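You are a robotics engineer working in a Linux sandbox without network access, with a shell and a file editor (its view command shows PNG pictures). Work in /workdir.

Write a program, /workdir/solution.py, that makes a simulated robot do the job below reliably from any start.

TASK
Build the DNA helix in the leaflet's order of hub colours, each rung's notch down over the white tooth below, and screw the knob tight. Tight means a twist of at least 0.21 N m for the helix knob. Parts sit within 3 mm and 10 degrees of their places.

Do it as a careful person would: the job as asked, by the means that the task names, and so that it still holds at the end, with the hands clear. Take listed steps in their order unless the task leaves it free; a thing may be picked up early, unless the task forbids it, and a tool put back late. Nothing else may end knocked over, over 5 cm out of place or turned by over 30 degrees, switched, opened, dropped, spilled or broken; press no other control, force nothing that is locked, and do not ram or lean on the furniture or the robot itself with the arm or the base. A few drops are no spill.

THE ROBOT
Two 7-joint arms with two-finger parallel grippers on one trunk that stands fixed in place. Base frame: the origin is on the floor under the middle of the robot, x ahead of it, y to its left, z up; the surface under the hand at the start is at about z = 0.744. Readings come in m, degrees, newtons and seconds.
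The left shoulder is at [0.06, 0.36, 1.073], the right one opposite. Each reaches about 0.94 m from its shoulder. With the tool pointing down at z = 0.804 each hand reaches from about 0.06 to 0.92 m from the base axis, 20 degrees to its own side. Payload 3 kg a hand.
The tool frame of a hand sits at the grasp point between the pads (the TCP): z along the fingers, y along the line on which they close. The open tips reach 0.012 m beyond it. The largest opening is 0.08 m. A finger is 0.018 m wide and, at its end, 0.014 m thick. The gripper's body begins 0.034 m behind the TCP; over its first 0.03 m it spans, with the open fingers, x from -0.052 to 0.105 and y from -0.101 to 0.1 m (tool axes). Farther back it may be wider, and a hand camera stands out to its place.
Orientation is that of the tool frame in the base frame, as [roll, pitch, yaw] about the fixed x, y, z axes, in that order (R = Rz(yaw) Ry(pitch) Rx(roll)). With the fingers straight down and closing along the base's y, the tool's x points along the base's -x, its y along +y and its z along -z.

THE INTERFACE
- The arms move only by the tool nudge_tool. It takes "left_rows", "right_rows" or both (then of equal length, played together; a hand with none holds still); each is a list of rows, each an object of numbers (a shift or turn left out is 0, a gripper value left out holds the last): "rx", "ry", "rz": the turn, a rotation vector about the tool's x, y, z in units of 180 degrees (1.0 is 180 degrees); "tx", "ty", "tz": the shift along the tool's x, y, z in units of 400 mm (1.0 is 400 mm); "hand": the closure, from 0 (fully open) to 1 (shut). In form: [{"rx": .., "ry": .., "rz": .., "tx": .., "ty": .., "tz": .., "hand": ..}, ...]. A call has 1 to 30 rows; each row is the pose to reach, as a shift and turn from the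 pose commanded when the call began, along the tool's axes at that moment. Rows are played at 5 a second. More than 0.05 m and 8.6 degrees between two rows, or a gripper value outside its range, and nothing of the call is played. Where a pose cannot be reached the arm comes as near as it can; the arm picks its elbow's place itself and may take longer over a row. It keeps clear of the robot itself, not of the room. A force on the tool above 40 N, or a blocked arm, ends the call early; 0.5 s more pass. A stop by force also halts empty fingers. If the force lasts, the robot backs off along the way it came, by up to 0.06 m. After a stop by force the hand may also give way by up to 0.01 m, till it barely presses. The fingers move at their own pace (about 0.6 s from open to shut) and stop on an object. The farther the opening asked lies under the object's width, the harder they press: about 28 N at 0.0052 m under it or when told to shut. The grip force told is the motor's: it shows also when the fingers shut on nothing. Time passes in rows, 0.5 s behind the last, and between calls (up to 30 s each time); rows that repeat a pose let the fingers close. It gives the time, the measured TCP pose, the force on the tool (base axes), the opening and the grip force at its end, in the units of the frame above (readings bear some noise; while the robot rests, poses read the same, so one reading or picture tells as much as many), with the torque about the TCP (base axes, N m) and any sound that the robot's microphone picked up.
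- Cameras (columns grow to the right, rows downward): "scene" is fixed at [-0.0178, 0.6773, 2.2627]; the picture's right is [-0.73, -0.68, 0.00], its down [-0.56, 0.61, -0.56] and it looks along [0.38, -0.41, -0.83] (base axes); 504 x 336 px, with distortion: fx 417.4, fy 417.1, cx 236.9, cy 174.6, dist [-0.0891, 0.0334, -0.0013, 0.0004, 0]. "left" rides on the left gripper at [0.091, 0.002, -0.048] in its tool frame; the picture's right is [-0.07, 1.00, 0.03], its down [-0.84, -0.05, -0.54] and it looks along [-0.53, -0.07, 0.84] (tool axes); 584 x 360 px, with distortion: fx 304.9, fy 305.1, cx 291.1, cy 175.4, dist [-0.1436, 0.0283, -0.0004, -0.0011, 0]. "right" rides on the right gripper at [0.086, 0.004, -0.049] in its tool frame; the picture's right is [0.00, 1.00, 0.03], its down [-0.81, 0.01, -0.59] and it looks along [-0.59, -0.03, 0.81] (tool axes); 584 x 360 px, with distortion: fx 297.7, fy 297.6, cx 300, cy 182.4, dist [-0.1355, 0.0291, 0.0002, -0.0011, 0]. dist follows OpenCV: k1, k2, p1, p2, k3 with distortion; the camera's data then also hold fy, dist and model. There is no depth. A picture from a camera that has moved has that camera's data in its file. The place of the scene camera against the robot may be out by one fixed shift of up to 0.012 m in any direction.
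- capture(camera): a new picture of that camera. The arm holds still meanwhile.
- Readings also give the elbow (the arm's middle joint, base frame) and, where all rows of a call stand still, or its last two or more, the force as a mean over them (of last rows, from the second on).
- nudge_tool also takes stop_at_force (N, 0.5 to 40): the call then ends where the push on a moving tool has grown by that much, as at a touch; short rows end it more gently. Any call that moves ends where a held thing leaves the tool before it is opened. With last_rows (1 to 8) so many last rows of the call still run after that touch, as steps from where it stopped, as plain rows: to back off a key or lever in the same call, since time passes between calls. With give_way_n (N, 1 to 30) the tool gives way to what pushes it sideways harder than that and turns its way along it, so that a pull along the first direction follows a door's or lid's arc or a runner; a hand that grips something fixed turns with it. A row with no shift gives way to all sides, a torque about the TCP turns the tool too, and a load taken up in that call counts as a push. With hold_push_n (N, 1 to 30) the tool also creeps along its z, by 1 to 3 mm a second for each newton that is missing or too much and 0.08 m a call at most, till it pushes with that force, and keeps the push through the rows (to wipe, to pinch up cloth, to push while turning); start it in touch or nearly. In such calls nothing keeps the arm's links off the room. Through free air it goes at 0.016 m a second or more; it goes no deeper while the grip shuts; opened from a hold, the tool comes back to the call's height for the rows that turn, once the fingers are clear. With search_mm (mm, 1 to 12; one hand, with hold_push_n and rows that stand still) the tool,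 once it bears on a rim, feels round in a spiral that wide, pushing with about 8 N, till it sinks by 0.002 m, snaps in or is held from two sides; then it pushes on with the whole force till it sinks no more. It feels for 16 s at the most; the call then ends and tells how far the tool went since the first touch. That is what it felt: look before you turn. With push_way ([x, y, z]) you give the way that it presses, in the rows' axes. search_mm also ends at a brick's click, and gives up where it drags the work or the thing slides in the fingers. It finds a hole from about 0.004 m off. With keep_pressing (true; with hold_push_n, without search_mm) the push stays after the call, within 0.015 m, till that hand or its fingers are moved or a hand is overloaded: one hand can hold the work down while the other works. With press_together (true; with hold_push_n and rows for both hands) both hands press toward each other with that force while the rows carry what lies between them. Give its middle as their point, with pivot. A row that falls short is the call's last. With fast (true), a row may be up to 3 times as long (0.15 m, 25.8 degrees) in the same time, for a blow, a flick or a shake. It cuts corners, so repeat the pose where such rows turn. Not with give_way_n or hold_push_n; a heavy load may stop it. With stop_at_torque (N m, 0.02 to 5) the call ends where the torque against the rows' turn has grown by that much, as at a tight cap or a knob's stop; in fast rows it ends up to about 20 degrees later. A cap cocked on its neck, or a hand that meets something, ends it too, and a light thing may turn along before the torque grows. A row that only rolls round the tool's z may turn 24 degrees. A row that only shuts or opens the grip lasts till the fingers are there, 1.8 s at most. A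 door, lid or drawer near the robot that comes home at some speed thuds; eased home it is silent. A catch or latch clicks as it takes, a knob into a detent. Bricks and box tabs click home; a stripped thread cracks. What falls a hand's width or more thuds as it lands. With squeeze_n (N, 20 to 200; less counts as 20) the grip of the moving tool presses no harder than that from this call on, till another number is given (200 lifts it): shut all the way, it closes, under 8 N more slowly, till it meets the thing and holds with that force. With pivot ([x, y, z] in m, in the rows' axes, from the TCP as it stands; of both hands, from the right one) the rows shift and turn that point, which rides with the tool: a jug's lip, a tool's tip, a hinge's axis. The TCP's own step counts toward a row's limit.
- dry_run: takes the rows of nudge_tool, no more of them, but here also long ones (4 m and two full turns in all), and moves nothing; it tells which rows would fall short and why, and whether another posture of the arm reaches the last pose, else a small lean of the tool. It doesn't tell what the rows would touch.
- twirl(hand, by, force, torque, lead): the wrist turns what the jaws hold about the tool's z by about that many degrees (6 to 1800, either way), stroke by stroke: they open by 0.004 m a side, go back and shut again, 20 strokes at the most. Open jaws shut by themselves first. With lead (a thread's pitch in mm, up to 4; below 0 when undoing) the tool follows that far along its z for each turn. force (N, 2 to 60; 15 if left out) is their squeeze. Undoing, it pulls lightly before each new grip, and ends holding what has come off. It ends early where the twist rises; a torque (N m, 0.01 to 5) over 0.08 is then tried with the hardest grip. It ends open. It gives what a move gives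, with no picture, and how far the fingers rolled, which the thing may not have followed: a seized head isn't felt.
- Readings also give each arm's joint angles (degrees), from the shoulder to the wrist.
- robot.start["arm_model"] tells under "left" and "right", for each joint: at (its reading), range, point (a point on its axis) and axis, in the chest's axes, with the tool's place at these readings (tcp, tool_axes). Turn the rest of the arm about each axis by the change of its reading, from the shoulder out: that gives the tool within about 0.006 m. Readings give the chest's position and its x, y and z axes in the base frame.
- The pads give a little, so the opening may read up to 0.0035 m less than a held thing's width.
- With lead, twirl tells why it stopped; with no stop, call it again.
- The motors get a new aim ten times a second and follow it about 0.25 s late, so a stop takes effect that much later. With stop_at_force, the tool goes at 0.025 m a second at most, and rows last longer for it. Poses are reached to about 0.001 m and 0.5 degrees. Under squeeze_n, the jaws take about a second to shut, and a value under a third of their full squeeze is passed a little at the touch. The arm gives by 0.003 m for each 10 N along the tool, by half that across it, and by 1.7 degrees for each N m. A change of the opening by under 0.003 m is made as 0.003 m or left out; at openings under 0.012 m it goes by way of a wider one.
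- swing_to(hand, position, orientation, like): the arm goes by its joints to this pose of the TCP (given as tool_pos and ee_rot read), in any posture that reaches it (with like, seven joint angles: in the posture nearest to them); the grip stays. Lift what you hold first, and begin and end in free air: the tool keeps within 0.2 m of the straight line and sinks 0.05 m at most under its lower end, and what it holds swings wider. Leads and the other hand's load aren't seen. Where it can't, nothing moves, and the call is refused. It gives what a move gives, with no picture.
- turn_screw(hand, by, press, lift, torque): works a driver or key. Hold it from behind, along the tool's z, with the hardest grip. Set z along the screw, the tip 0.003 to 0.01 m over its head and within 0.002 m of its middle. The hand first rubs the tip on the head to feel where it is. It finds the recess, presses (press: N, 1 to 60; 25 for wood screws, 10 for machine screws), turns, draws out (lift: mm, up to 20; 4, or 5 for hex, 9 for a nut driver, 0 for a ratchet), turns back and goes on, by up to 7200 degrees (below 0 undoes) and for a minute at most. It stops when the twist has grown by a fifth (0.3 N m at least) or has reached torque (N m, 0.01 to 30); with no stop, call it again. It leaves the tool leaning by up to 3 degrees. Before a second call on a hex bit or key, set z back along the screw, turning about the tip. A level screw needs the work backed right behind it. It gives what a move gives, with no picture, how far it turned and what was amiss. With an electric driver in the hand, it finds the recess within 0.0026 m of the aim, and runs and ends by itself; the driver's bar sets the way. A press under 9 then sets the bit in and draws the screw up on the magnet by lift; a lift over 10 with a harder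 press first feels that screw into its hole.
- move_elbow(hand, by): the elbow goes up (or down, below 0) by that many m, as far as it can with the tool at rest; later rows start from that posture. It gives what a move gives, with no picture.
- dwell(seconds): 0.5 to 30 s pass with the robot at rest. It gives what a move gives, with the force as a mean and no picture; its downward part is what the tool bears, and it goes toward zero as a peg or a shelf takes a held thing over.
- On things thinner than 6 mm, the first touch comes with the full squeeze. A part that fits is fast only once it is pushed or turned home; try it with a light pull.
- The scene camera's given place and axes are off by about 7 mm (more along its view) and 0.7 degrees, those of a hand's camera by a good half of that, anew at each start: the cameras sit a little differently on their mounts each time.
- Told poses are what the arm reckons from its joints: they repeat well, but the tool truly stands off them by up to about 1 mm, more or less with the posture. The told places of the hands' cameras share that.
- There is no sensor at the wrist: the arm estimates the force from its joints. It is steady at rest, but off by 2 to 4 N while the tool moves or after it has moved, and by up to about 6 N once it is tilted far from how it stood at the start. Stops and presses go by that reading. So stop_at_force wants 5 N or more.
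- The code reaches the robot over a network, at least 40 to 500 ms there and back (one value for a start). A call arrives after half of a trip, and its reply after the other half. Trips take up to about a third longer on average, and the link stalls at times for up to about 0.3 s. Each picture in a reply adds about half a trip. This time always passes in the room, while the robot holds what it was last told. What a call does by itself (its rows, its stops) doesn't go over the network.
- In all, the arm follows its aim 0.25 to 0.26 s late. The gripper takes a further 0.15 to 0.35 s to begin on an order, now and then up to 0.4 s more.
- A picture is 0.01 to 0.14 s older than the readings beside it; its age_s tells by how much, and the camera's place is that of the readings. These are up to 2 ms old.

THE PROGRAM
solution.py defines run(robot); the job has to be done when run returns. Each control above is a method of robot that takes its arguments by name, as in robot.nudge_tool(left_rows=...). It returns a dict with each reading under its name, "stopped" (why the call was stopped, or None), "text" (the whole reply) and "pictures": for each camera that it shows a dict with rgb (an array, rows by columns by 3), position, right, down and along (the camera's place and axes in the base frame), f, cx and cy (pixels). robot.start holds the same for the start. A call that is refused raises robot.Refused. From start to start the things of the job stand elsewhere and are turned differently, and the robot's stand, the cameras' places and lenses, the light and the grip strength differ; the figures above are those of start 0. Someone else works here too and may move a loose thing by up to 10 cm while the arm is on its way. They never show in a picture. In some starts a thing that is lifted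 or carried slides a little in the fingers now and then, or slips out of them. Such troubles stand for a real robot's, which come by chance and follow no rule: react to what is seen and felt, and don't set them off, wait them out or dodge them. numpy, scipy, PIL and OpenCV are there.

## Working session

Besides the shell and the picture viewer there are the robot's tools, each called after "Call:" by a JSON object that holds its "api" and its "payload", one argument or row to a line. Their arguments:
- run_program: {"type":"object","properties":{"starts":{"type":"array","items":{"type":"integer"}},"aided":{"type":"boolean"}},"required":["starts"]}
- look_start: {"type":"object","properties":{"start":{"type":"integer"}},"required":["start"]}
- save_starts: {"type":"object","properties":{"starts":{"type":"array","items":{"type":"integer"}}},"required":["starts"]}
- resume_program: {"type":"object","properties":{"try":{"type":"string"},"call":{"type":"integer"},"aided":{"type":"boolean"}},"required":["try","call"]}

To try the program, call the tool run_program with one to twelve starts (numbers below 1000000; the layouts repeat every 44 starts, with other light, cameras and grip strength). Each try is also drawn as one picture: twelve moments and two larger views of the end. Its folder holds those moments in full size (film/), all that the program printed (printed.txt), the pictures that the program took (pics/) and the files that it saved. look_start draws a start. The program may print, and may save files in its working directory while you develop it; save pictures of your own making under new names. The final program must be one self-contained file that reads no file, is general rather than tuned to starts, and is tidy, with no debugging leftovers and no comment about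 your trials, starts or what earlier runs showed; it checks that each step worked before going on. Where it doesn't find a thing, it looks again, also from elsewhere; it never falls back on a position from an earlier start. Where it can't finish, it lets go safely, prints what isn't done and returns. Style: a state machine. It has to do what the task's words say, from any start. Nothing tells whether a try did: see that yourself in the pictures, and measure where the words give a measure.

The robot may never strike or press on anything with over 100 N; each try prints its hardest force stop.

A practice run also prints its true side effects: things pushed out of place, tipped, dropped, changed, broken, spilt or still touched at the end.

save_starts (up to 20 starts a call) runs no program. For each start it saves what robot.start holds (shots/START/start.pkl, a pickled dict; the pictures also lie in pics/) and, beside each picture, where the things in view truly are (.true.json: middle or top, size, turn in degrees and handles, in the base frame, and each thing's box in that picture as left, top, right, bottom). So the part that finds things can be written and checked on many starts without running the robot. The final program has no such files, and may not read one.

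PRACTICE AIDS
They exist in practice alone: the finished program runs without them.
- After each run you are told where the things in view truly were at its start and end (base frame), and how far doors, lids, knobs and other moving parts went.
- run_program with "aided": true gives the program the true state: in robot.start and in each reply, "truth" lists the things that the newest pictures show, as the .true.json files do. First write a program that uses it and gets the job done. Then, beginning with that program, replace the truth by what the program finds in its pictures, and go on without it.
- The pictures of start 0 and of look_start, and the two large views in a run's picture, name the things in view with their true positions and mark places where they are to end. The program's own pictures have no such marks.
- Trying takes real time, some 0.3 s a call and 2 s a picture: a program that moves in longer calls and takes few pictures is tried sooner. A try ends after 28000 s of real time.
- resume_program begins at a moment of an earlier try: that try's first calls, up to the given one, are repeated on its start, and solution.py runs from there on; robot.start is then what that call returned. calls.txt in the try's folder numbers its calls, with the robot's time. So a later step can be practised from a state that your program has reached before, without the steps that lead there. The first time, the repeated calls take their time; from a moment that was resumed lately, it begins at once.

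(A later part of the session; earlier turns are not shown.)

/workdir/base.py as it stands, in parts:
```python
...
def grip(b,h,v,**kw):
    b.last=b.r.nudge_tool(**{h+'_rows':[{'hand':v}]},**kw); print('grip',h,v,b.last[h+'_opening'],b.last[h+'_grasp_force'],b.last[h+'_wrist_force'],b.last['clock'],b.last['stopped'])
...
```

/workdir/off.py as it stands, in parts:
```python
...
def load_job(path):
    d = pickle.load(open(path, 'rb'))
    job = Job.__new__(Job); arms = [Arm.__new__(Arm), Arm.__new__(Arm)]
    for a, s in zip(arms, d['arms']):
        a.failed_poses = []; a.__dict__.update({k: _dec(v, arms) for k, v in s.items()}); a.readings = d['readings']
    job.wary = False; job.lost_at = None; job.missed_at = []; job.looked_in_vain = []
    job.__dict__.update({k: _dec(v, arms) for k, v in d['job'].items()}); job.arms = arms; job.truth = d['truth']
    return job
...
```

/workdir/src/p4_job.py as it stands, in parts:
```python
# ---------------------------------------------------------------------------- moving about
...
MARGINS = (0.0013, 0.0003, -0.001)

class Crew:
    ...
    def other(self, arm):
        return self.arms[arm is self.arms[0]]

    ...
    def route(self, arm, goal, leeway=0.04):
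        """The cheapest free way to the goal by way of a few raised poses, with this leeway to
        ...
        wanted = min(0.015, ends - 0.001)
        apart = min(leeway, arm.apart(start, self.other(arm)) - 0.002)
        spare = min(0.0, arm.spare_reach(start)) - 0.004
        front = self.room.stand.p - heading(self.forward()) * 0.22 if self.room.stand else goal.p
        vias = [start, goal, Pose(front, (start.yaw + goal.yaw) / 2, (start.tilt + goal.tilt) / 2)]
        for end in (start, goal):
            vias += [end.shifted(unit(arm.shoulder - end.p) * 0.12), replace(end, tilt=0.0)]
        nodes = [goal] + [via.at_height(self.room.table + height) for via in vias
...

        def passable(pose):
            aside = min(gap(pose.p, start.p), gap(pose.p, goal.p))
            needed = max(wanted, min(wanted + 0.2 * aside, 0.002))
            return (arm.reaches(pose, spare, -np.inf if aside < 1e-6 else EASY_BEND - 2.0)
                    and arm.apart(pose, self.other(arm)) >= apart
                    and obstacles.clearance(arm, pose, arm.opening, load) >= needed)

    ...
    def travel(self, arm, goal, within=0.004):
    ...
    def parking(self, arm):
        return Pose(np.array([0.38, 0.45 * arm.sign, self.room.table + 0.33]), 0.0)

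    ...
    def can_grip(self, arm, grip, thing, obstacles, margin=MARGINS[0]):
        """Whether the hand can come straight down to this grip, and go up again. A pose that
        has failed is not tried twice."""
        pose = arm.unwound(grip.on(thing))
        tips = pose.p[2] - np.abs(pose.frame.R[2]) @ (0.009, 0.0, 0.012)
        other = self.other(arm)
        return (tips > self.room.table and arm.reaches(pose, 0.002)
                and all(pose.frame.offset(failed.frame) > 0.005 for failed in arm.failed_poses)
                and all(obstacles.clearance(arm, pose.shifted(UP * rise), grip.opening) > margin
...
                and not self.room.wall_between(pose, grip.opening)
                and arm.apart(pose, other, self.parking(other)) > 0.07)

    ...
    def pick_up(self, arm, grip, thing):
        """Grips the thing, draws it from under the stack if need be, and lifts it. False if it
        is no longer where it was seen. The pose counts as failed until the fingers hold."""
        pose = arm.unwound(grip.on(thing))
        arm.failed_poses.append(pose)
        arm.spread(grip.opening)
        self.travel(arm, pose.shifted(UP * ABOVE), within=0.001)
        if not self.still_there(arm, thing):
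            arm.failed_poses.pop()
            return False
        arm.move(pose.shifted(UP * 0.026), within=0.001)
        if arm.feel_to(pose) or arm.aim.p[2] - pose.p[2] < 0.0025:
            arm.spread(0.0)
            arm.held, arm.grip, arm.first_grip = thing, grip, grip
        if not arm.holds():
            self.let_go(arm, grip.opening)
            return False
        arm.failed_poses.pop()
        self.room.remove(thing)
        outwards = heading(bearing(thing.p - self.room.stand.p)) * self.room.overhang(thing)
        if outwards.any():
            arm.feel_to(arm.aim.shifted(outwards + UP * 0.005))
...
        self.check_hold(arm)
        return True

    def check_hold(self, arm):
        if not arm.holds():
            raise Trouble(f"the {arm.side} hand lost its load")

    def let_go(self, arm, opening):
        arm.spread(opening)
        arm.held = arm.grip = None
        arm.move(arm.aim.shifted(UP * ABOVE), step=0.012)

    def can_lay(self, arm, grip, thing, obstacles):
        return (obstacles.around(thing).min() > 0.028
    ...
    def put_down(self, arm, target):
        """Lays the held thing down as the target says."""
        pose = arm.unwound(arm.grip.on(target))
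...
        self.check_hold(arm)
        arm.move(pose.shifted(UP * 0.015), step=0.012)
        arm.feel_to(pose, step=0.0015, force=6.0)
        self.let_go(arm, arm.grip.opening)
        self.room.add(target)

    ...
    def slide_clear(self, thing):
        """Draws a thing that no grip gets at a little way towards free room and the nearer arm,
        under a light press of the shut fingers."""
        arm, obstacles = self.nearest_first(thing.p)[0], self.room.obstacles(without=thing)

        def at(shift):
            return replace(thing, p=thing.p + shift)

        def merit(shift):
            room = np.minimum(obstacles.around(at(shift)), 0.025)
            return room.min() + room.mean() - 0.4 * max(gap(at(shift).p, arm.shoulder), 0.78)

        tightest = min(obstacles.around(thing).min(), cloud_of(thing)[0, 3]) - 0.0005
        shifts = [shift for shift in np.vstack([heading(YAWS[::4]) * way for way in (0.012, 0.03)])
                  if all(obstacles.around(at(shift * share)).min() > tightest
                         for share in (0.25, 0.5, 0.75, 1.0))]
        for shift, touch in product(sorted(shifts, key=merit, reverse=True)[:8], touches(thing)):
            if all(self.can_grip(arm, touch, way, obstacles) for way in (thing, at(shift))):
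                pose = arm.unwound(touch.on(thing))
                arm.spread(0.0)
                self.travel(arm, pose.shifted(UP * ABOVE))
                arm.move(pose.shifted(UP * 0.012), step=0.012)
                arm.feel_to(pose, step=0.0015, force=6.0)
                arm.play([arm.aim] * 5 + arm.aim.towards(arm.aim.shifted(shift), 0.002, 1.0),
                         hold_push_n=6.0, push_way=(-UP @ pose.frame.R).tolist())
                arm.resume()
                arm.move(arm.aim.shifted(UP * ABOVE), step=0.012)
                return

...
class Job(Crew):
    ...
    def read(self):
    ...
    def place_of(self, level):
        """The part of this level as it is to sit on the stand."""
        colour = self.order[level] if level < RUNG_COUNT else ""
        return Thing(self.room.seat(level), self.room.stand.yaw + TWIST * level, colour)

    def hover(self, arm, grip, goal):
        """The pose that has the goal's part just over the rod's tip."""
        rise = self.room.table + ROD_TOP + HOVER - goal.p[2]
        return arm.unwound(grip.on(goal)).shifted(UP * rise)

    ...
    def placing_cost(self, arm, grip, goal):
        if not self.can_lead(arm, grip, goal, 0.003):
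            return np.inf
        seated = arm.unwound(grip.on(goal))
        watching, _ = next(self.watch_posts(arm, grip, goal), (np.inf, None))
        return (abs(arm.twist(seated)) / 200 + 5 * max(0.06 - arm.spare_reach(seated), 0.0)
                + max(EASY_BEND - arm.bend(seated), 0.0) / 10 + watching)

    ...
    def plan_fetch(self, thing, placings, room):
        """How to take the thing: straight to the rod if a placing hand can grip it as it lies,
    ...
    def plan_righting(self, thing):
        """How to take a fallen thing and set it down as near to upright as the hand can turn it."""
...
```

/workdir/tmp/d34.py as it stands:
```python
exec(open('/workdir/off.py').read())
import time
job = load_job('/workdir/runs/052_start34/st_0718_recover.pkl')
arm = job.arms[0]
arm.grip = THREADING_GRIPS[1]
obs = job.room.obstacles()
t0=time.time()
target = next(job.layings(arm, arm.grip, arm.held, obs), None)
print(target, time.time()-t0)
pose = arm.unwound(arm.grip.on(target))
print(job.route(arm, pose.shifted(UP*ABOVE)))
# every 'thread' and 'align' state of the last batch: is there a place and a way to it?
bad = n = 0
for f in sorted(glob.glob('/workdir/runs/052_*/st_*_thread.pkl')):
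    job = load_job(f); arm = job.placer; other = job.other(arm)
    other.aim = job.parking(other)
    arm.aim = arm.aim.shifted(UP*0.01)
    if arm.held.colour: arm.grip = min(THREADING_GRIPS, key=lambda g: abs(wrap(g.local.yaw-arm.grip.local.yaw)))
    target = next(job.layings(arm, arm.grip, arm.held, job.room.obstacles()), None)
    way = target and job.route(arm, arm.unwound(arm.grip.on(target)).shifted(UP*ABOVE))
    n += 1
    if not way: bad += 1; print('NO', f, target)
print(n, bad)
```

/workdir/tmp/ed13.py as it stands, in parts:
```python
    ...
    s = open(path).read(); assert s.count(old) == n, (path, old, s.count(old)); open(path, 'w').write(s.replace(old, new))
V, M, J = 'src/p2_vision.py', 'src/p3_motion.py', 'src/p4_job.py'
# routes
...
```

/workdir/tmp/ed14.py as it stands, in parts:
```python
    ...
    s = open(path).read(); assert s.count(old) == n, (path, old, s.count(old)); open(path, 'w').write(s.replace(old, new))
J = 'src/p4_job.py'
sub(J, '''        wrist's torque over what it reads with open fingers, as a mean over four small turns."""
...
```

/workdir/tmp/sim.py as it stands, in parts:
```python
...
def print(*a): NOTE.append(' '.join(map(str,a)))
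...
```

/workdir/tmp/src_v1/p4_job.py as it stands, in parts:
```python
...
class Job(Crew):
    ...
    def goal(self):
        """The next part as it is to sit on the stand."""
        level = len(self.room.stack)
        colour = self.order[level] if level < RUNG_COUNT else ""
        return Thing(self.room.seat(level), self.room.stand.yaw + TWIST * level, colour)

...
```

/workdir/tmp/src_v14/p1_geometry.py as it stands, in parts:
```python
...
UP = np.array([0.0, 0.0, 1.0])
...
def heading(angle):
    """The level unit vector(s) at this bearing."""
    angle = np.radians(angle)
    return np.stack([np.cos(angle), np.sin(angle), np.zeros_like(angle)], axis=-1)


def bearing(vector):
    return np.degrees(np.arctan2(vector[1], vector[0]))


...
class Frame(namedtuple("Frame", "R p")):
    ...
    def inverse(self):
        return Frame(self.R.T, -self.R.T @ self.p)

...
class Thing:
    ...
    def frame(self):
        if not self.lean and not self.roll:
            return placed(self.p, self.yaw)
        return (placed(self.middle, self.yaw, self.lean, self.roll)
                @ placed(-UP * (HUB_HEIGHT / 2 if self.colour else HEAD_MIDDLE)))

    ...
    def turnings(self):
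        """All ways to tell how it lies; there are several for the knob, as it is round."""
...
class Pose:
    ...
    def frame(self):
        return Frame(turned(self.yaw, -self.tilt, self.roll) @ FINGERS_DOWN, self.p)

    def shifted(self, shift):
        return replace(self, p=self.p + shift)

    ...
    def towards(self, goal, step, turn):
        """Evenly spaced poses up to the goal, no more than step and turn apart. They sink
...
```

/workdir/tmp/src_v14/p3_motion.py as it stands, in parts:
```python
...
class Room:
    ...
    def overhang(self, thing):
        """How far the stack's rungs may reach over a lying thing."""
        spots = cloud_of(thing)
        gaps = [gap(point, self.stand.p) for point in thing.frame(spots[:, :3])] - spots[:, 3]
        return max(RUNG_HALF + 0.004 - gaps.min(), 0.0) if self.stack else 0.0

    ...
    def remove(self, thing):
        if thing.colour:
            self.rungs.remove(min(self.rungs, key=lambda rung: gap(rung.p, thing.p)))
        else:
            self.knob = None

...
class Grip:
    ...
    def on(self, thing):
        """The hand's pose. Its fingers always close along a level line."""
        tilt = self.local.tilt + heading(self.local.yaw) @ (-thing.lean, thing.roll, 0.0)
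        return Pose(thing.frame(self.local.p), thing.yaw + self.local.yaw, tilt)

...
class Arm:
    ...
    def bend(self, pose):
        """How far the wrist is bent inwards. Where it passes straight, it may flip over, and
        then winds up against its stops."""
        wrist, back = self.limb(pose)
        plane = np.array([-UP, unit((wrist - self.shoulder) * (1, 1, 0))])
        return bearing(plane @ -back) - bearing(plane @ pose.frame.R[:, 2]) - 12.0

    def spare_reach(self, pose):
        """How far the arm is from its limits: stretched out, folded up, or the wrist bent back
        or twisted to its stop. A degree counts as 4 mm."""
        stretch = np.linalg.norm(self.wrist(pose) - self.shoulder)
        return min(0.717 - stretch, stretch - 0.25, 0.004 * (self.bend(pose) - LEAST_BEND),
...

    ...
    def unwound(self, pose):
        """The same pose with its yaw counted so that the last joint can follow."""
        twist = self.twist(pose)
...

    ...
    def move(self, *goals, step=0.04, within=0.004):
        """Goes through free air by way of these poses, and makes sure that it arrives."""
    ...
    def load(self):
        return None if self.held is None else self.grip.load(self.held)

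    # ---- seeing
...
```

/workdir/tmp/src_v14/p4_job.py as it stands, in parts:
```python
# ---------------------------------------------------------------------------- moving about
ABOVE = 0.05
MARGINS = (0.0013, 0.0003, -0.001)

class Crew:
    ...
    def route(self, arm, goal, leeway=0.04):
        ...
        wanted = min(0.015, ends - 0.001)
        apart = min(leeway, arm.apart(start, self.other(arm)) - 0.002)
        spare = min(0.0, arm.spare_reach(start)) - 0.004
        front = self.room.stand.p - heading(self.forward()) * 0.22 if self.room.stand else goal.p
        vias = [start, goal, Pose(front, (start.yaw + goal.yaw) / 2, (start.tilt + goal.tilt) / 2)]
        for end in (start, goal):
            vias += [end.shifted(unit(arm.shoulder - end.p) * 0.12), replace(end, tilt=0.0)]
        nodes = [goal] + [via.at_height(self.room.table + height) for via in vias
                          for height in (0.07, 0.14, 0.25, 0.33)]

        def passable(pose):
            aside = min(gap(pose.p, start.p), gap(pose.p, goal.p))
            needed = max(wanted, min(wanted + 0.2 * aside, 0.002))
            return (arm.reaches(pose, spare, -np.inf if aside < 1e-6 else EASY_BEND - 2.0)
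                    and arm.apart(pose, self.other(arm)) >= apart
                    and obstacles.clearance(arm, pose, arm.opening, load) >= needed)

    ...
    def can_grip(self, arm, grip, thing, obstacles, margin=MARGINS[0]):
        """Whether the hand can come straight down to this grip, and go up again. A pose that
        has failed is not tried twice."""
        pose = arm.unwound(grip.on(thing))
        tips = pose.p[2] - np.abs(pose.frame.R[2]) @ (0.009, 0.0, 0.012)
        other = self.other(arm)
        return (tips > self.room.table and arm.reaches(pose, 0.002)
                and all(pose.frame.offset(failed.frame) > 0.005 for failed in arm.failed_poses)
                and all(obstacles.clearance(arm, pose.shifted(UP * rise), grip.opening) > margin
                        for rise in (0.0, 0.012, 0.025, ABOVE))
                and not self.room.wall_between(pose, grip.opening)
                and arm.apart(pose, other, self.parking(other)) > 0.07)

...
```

```bash
cd /workdir && python3 - <<'EOF'
p='src/p4_job.py'; s=open(p).read()
def rep(a,b):
    global s
    assert s.count(a)==1,(a,s.count(a)); s=s.replace(a,b)
rep("""ABOVE = 0.05
""","""# At the carrying height, a rung that swings down in the fingers still clears a tray's rim.
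ABOVE, CARRY = 0.05, 0.075
""")
rep("for height in (0.07, 0.14, 0.25, 0.33)]","for height in (0.09 if arm.held else 0.07, 0.14, 0.25, 0.33)]")
rep("for rise in (0.0, 0.012, 0.025, ABOVE))","for rise in (0.0, 0.012, 0.025, ABOVE, CARRY))")
rep("""        arm.move(arm.aim.shifted(UP * ABOVE), step=0.012)
        self.check_hold(arm)
""","""        arm.move(arm.aim.shifted(UP * CARRY), step=0.012)
        self.check_hold(arm)
""")
rep("""        self.travel(arm, pose.shifted(UP * ABOVE))
        self.check_hold(arm)
""","""        self.travel(arm, pose.shifted(UP * CARRY))
        self.check_hold(arm)
""")
open(p,'w').write(s)
EOF
diff -r tmp/src_v14 src; nproc
cat > tmp/carry.py <<'EOF'
exec(open('/workdir/off.py').read())
from multiprocessing import Pool
def low(job, arm, path):
    poses=[arm.aim]
    for g in path: poses+=poses[-1].towards(g,0.015,7)
    return min((p.frame @ arm.grip.local.frame.inverse()).p[2] for p in poses)-job.room.table
def one(f):
    global CARRY
    out=[]
    for c in (0.05,0.075):
        CARRY=c
        job=load_job(f); room=job.room; goal=job.place_of(len(room.stack))
        placings=job.placings(goal)
        things=[t for t in (*room.rungs,room.knob) if t and t.colour==goal.colour]
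        if not things or not placings: return None
        thing=things[0]
        plan=thing.fallen and job.plan_righting(thing) or job.plan_fetch(thing,placings,room)
        if not plan: out.append(None); continue
        arm=plan.arm; o=job.other(arm); o.aim=job.parking(o)
        pose=arm.unwound(plan.grip.on(plan.thing))
        outw=heading(bearing(thing.p-room.stand.p))*room.overhang(plan.thing)
        arm.held,arm.grip,arm.opening=plan.thing,plan.grip,0.0; arm.readings[arm.side+'_opening']=plan.grip.width
        room.remove(plan.thing)
        arm.aim=pose.shifted(outw+UP*c)
        if plan.target: to=arm.unwound(arm.grip.on(plan.target)).shifted(UP*c)
        else:
            g=min(goal.turnings(),key=lambda w: job.placing_cost(arm,plan.grip,w)); to=job.hover(arm,plan.grip,g).shifted(UP*0.02)
        path=job.route(arm,to)
        out.append((round(plan.cost,2), bool(path), path and round(low(job,arm,path),3), round(min(arm.spare_reach(arm.aim),arm.spare_reach(to)),3), round(min(arm.bend(arm.aim), arm.bend(to) if plan.target else 99),1)))
    return f,out
fs=sorted(glob.glob('/workdir/runs/05[02]_*/st_*_fetch.pkl')); print(len(fs))
t0=time.time(); R=[]
with Pool() as P:
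    for r in P.imap_unordered(one,fs):
        if r: R.append(r)
        if time.time()-t0>240: break
print(len(R), time.time()-t0)
for f,(a,b) in R:
    if (a is None)!=(b is None) or a and (a[0]!=b[0] or not b[1] or b[2]<0.068 or b[3]<0.001 or b[4]<7): print(f[14:],a,b)
EOF
OMP_NUM_THREADS=1 timeout 400 python3 tmp/carry.py
```

```text
diff -r tmp/src_v14/p4_job.py src/p4_job.py
4c4,5
< ABOVE = 0.05
---
> # At the carrying height, a rung that swings down in the fingers still clears a tray's rim.
> ABOVE, CARRY = 0.05, 0.075
60c61
<                           for height in (0.07, 0.14, 0.25, 0.33)]
---
>                           for height in (0.09 if arm.held else 0.07, 0.14, 0.25, 0.33)]
170c171
<                         for rise in (0.0, 0.012, 0.025, ABOVE))
---
>                         for rise in (0.0, 0.012, 0.025, ABOVE, CARRY))
211c212
<         arm.move(arm.aim.shifted(UP * ABOVE), step=0.012)
---
>         arm.move(arm.aim.shifted(UP * CARRY), step=0.012)
232c233
<         self.travel(arm, pose.shifted(UP * ABOVE))
---
>         self.travel(arm, pose.shifted(UP * CARRY))
2
512
492 240.5747630596161
050_start14/st_0555_fetch.pkl (-1.0, True, np.float64(0.05), np.float64(0.057), np.float64(20.8)) (-1.0, True, np.float64(0.06), np.float64(0.057), np.float64(23.7))
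050_start14/st_0595_fetch.pkl (-1.0, True, np.float64(0.05), np.float64(0.024), np.float64(27.5)) (-1.0, True, np.float64(0.06), np.float64(0.024), np.float64(30.3))
050_start24/st_0325_fetch.pkl (-1.0, True, np.float64(0.054), np.float64(0.046), np.float64(31.2)) (-1.0, True, np.float64(0.06), np.float64(0.046), np.float64(33.6))
050_start24/st_0633_fetch.pkl (-1.0, True, np.float64(0.05), np.float64(0.056), np.float64(17.9)) (-1.0, True, np.float64(0.06), np.float64(0.056), np.float64(21.1))
050_start34/st_0634_fetch.pkl (-1.0, True, np.float64(0.05), np.float64(0.17), np.float64(26.7)) (-1.0, True, np.float64(0.06), np.float64(0.17), np.float64(29.1))
050_start34/st_0692_fetch.pkl (-1.0, True, np.float64(0.05), np.float64(0.046), np.float64(20.0)) (-1.0, True, np.float64(0.06), np.float64(0.046), np.float64(23.0))
050_start34/st_0783_fetch.pkl (1.0, True, np.float64(0.05), np.float64(0.125), np.float64(23.8)) (1.0, True, np.float64(0.064), np.float64(0.127), np.float64(27.0))
050_start34/st_0964_fetch.pkl (4.17, True, np.float64(0.05), np.float64(0.137), np.float64(14.4)) (4.17, True, np.float64(0.061), np.float64(0.146), np.float64(16.5))
050_start34/st_1068_fetch.pkl (13.37, True, np.float64(0.05), np.float64(0.133), np.float64(19.5)) (13.37, True, np.float64(0.062), np.float64(0.136), np.float64(22.7))
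050_start34/st_1122_fetch.pkl (13.37, True, np.float64(0.05), np.float64(0.133), np.float64(19.5)) (13.37, True, np.float64(0.062), np.float64(0.135), np.float64(22.7))
050_start34/st_1484_fetch.pkl (13.37, True, np.float64(0.05), np.float64(0.134), np.float64(19.5)) (13.37, True, np.float64(0.062), np.float64(0.137), np.float64(22.7))
050_start38/st_0267_fetch.pkl (-1.0, True, np.float64(0.05), np.float64(0.13), np.float64(32.3)) (-1.0, True, np.float64(0.06), np.float64(0.13), np.float64(34.9))
050_start41/st_0763_fetch.pkl (1.0, True, np.float64(0.05), np.float64(0.051), np.float64(29.6)) (1.0, True, np.float64(0.064), np.float64(0.052), np.float64(32.5))
050_start6/st_0641_fetch.pkl (-1.0, True, np.float64(0.05), np.float64(0.058), np.float64(23.0)) (-1.0, True, np.float64(0.06), np.float64(0.058), np.float64(25.8))
052_start194/st_0500_fetch.pkl (-1.0, True, np.float64(0.05), np.float64(0.059), np.float64(27.0)) (-1.0, True, np.float64(0.06), np.float64(0.059), np.float64(29.5))
052_start6618/st_0838_fetch.pkl (-1.0, True, np.float64(0.05), np.float64(0.056), np.float64(18.0)) (-1.0, True, np.float64(0.06), np.float64(0.056), np.float64(21.2))
052_start6678/st_0763_fetch.pkl (1.0, True, np.float64(0.05), np.float64(0.125), np.float64(23.8)) (1.0, True, np.float64(0.064), np.float64(0.126), np.float64(27.0))
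052_start6756/st_0322_fetch.pkl (-1.0, True, np.float64(0.054), np.float64(0.047), np.float64(31.2)) (-1.0, True, np.float64(0.06), np.float64(0.047), np.float64(33.6))
052_start6806/st_0546_fetch.pkl (-1.0, True, np.float64(0.05), np.float64(0.107), np.float64(23.7)) (-1.0, True, np.float64(0.06), np.float64(0.107), np.float64(26.4))
```

```bash
cd /workdir && cat > tmp/ends.py <<'EOF'
exec(open('/workdir/off.py').read())
from PIL import ImageDraw
ds=sorted(glob.glob(f'/workdir/runs/{sys.argv[1]}_start*'))
W,H=330,440;n=6
m=Image.new('RGB',(W*n,H*((2*len(ds)+n-1)//n)))
k=0
for d in ds:
    fs=sorted(glob.glob(d+'/pics/*.png'),key=lambda f:int(f.split('/')[-1].split('_')[0]))
    for f in (fs[-4],fs[-1]):
        im=Image.open(f).convert('RGB').rotate(180); a=np.asarray(im).astype(float)
        im=Image.fromarray((255*(a/np.percentile(a,98)).clip(0,1)**0.75).astype('uint8'))
        im=im.crop((292-82,140,292+83,360)).resize((W,H),Image.LANCZOS)
        ImageDraw.Draw(im).text((4,4),d.split('start')[1],fill=(255,0,255))
        m.paste(im,((k%n)*W,(k//n)*H)); k+=1
m.save('/workdir/tmp/ends.png')
EOF
python3 tmp/ends.py 053
```

```text
(no output)
```

View /workdir/tmp/ends.png

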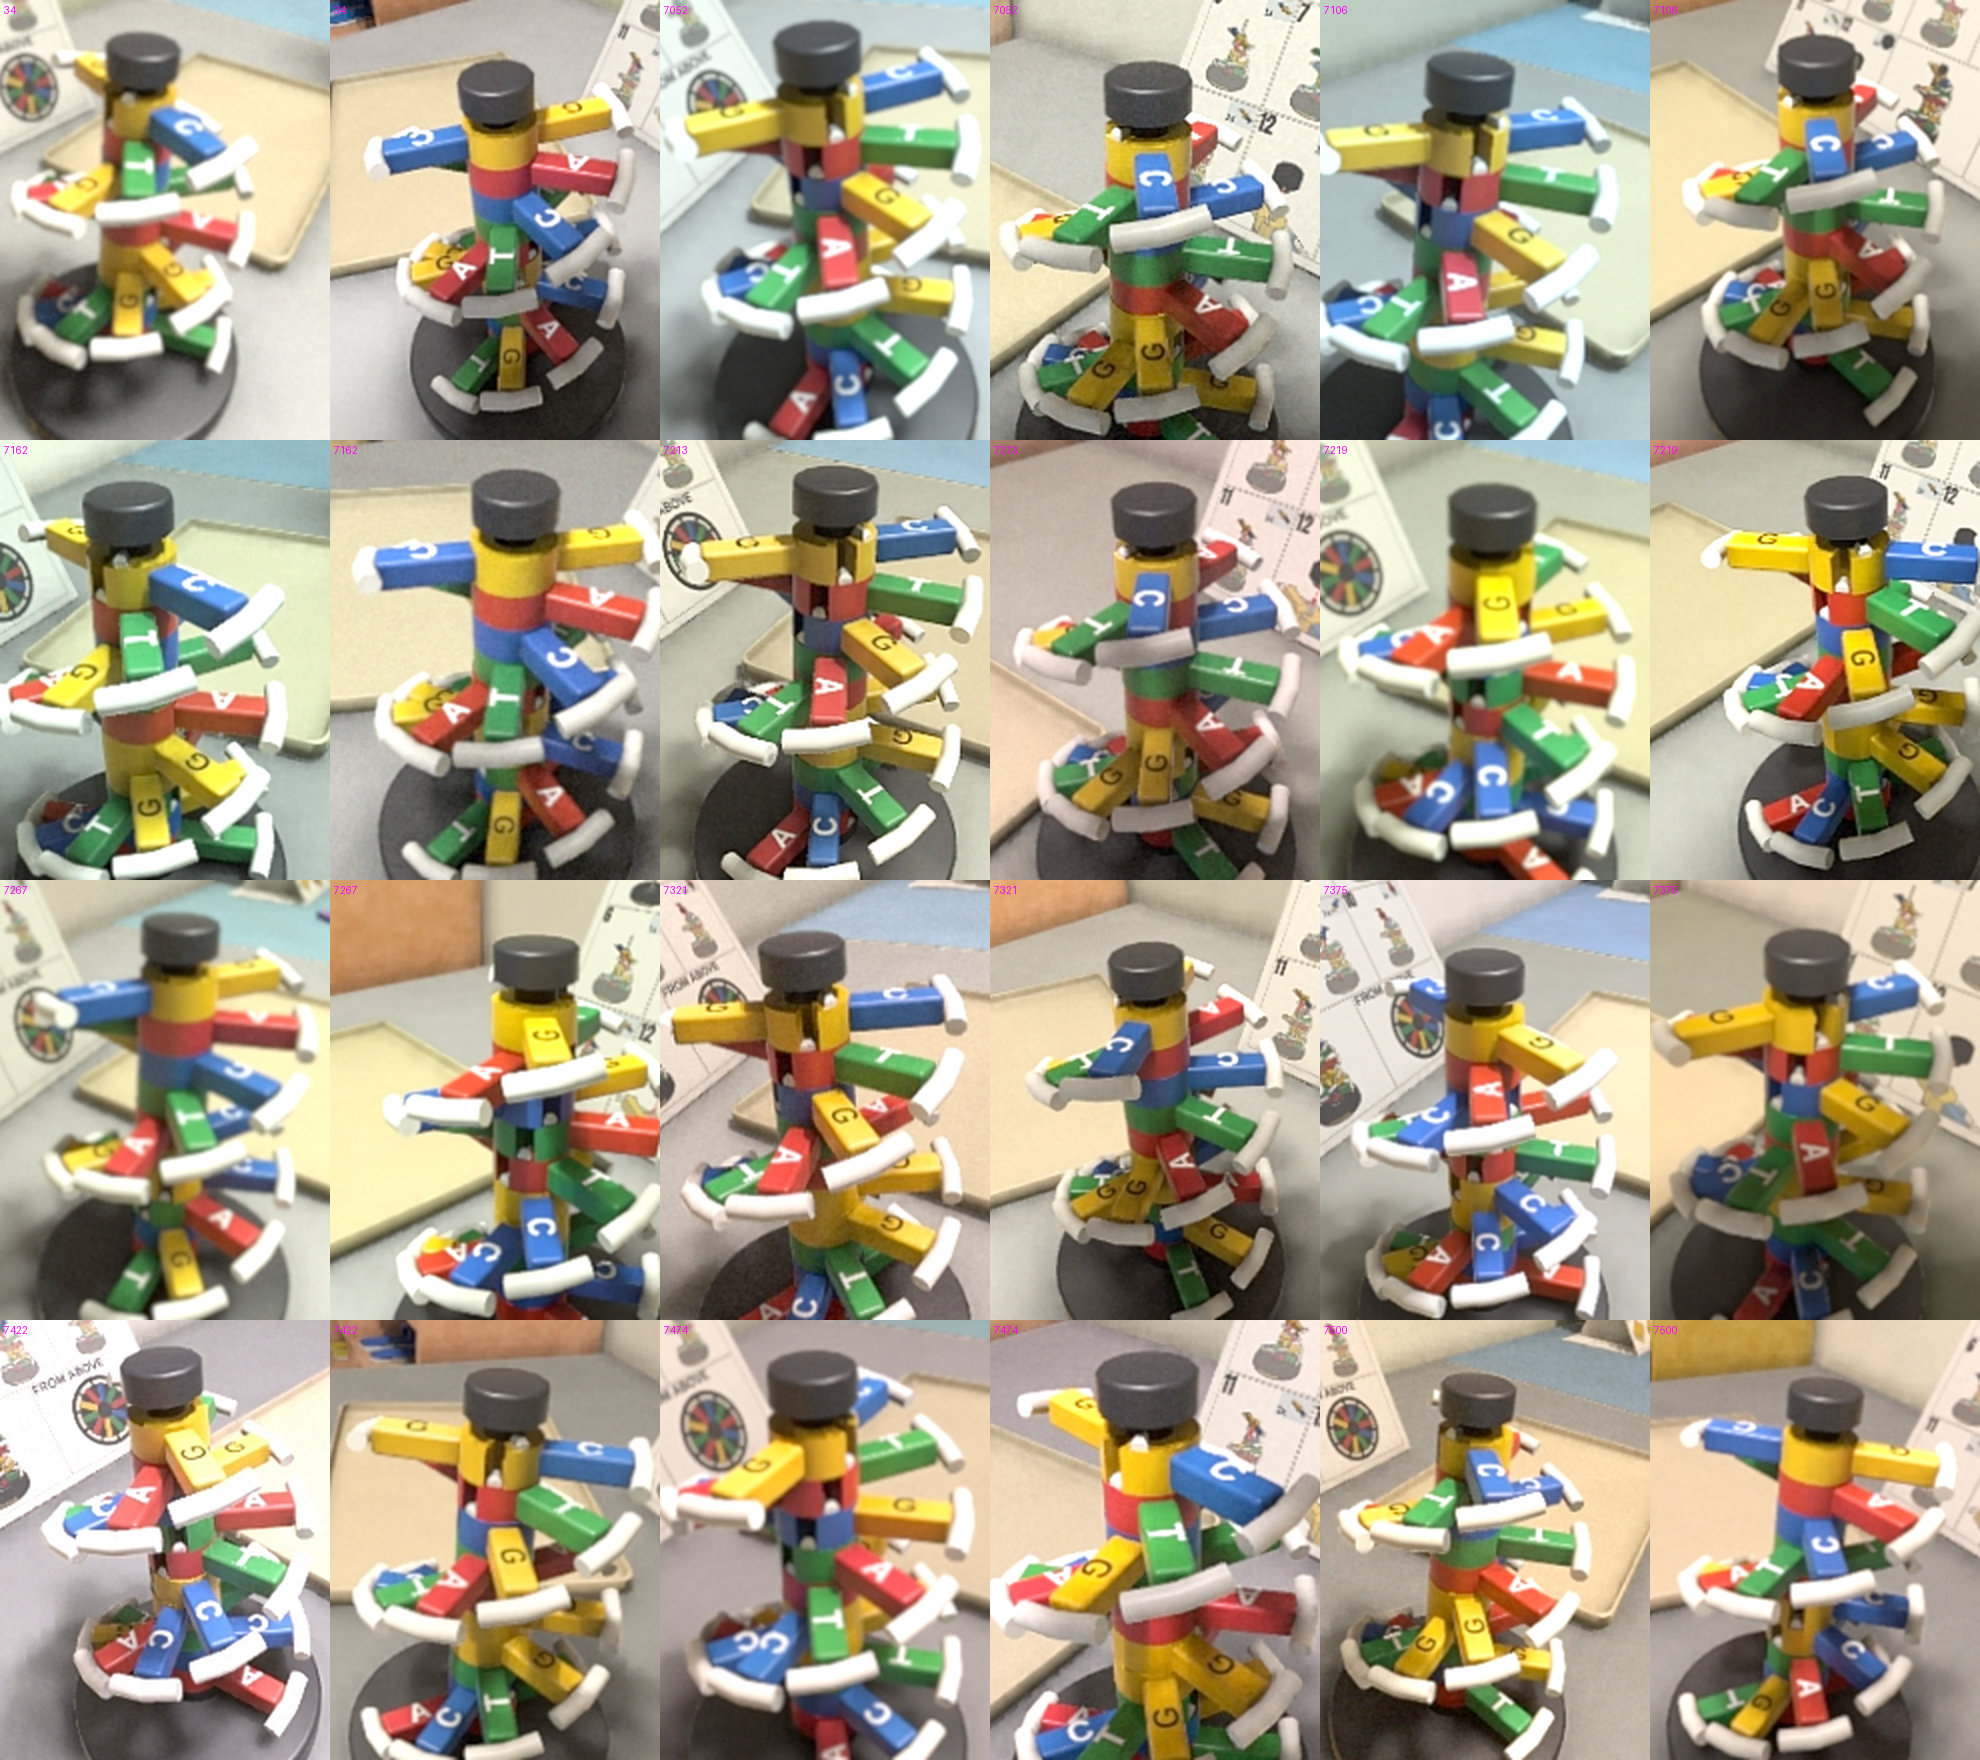

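```bash
cd /workdir && python3 - <<'EOF'
p='src/p4_job.py'; s=open(p).read()
a="for height in (0.09 if arm.held else 0.07, 0.14, 0.25, 0.33)]"
assert s.count(a)==1
s=s.replace(a,"for height in (CARRY + arm.hang(via), 0.14, 0.25, 0.33)]")
open(p,'w').write(s)
p='src/p3_motion.py'; s=open(p).read()
a="""        return None if self.held is None else self.grip.load(self.held)
"""
assert s.count(a)==1
s=s.replace(a,a+'''
    def hang(self, pose):
        """How far the load reaches down under the TCP in this pose."""
        load = self.load()
        return 0.0 if load is None else np.max(load[:, 3] - load[:, :3] @ pose.frame.R[2])
''')
open(p,'w').write(s)
s=open('tmp/carry.py').read()
s=s.replace("return min((p.frame @ arm.grip.local.frame.inverse()).p[2] for p in poses)-job.room.table","return min(p.p[2]-arm.hang(p) for p in poses)-job.room.table")
s=s.replace("""        outw=heading""","""        arm.opening=plan.grip.opening
        if c>0.06 and not job.route(arm,pose.shifted(UP*ABOVE)): print('no approach',f)
        outw=heading""")
s=s.replace("b[2]<0.068","b[2]<0.066").replace(">240",">280")
open('tmp/carry.py','w').write(s)
EOF
OMP_NUM_THREADS=1 timeout 400 python3 tmp/carry.py; sed -i 's/UP\*ABOVE/UP*CARRY/g' tmp/d34.py; timeout 150 python3 tmp/d34.py | tail -3; ./mk.sh; awk 'length>100' solution.py | wc -l; diff tmp/solution_v14.py solution.py
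```

```text
512
510 265.609411239624
Thing(p=array([0.4222, 0.0031, 0.7337]), yaw=np.float64(-299.5846322681457), colour='yellow', lean=0.0, roll=0.0) 0.010963678359985352
[Pose(p=array([0.4397, 0.0339, 0.9837]), yaw=np.float64(-119.5846322681457), tilt=0.0, roll=0.0), Pose(p=array([0.4397, 0.0339, 0.8248]), yaw=np.float64(-119.5846322681457), tilt=np.float64(27.0), roll=0.0)]
132 0
2466 solution.py
0
1344a1345,1349
>     def hang(self, pose):
>         """How far the load reaches down under the TCP in this pose."""
>         load = self.load()
>         return 0.0 if load is None else np.max(load[:, 3] - load[:, :3] @ pose.frame.R[2])
> 
1370c1375,1376
< ABOVE = 0.05
---
> # At the carrying height, a rung that swings down in the fingers still clears a tray's rim.
> ABOVE, CARRY = 0.05, 0.075
1426c1432
<                           for height in (0.07, 0.14, 0.25, 0.33)]
---
>                           for height in (CARRY + arm.hang(via), 0.14, 0.25, 0.33)]
1536c1542
<                         for rise in (0.0, 0.012, 0.025, ABOVE))
---
>                         for rise in (0.0, 0.012, 0.025, ABOVE, CARRY))
1577c1583
<         arm.move(arm.aim.shifted(UP * ABOVE), step=0.012)
---
>         arm.move(arm.aim.shifted(UP * CARRY), step=0.012)
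1598c1604
<         self.travel(arm, pose.shifted(UP * ABOVE))
---
>         self.travel(arm, pose.shifted(UP * CARRY))
```

```bash
cd /workdir && rm -rf tmp/src_v15 && cp -r src tmp/src_v15 && cp solution.py tmp/solution_v15.py && md5sum solution.py; grep -nE "pickle|open\(|truth|_T\[|TODO|debug" solution.py
```

```text
35f0fc8c41212deb260201559cb393a1  solution.py
```

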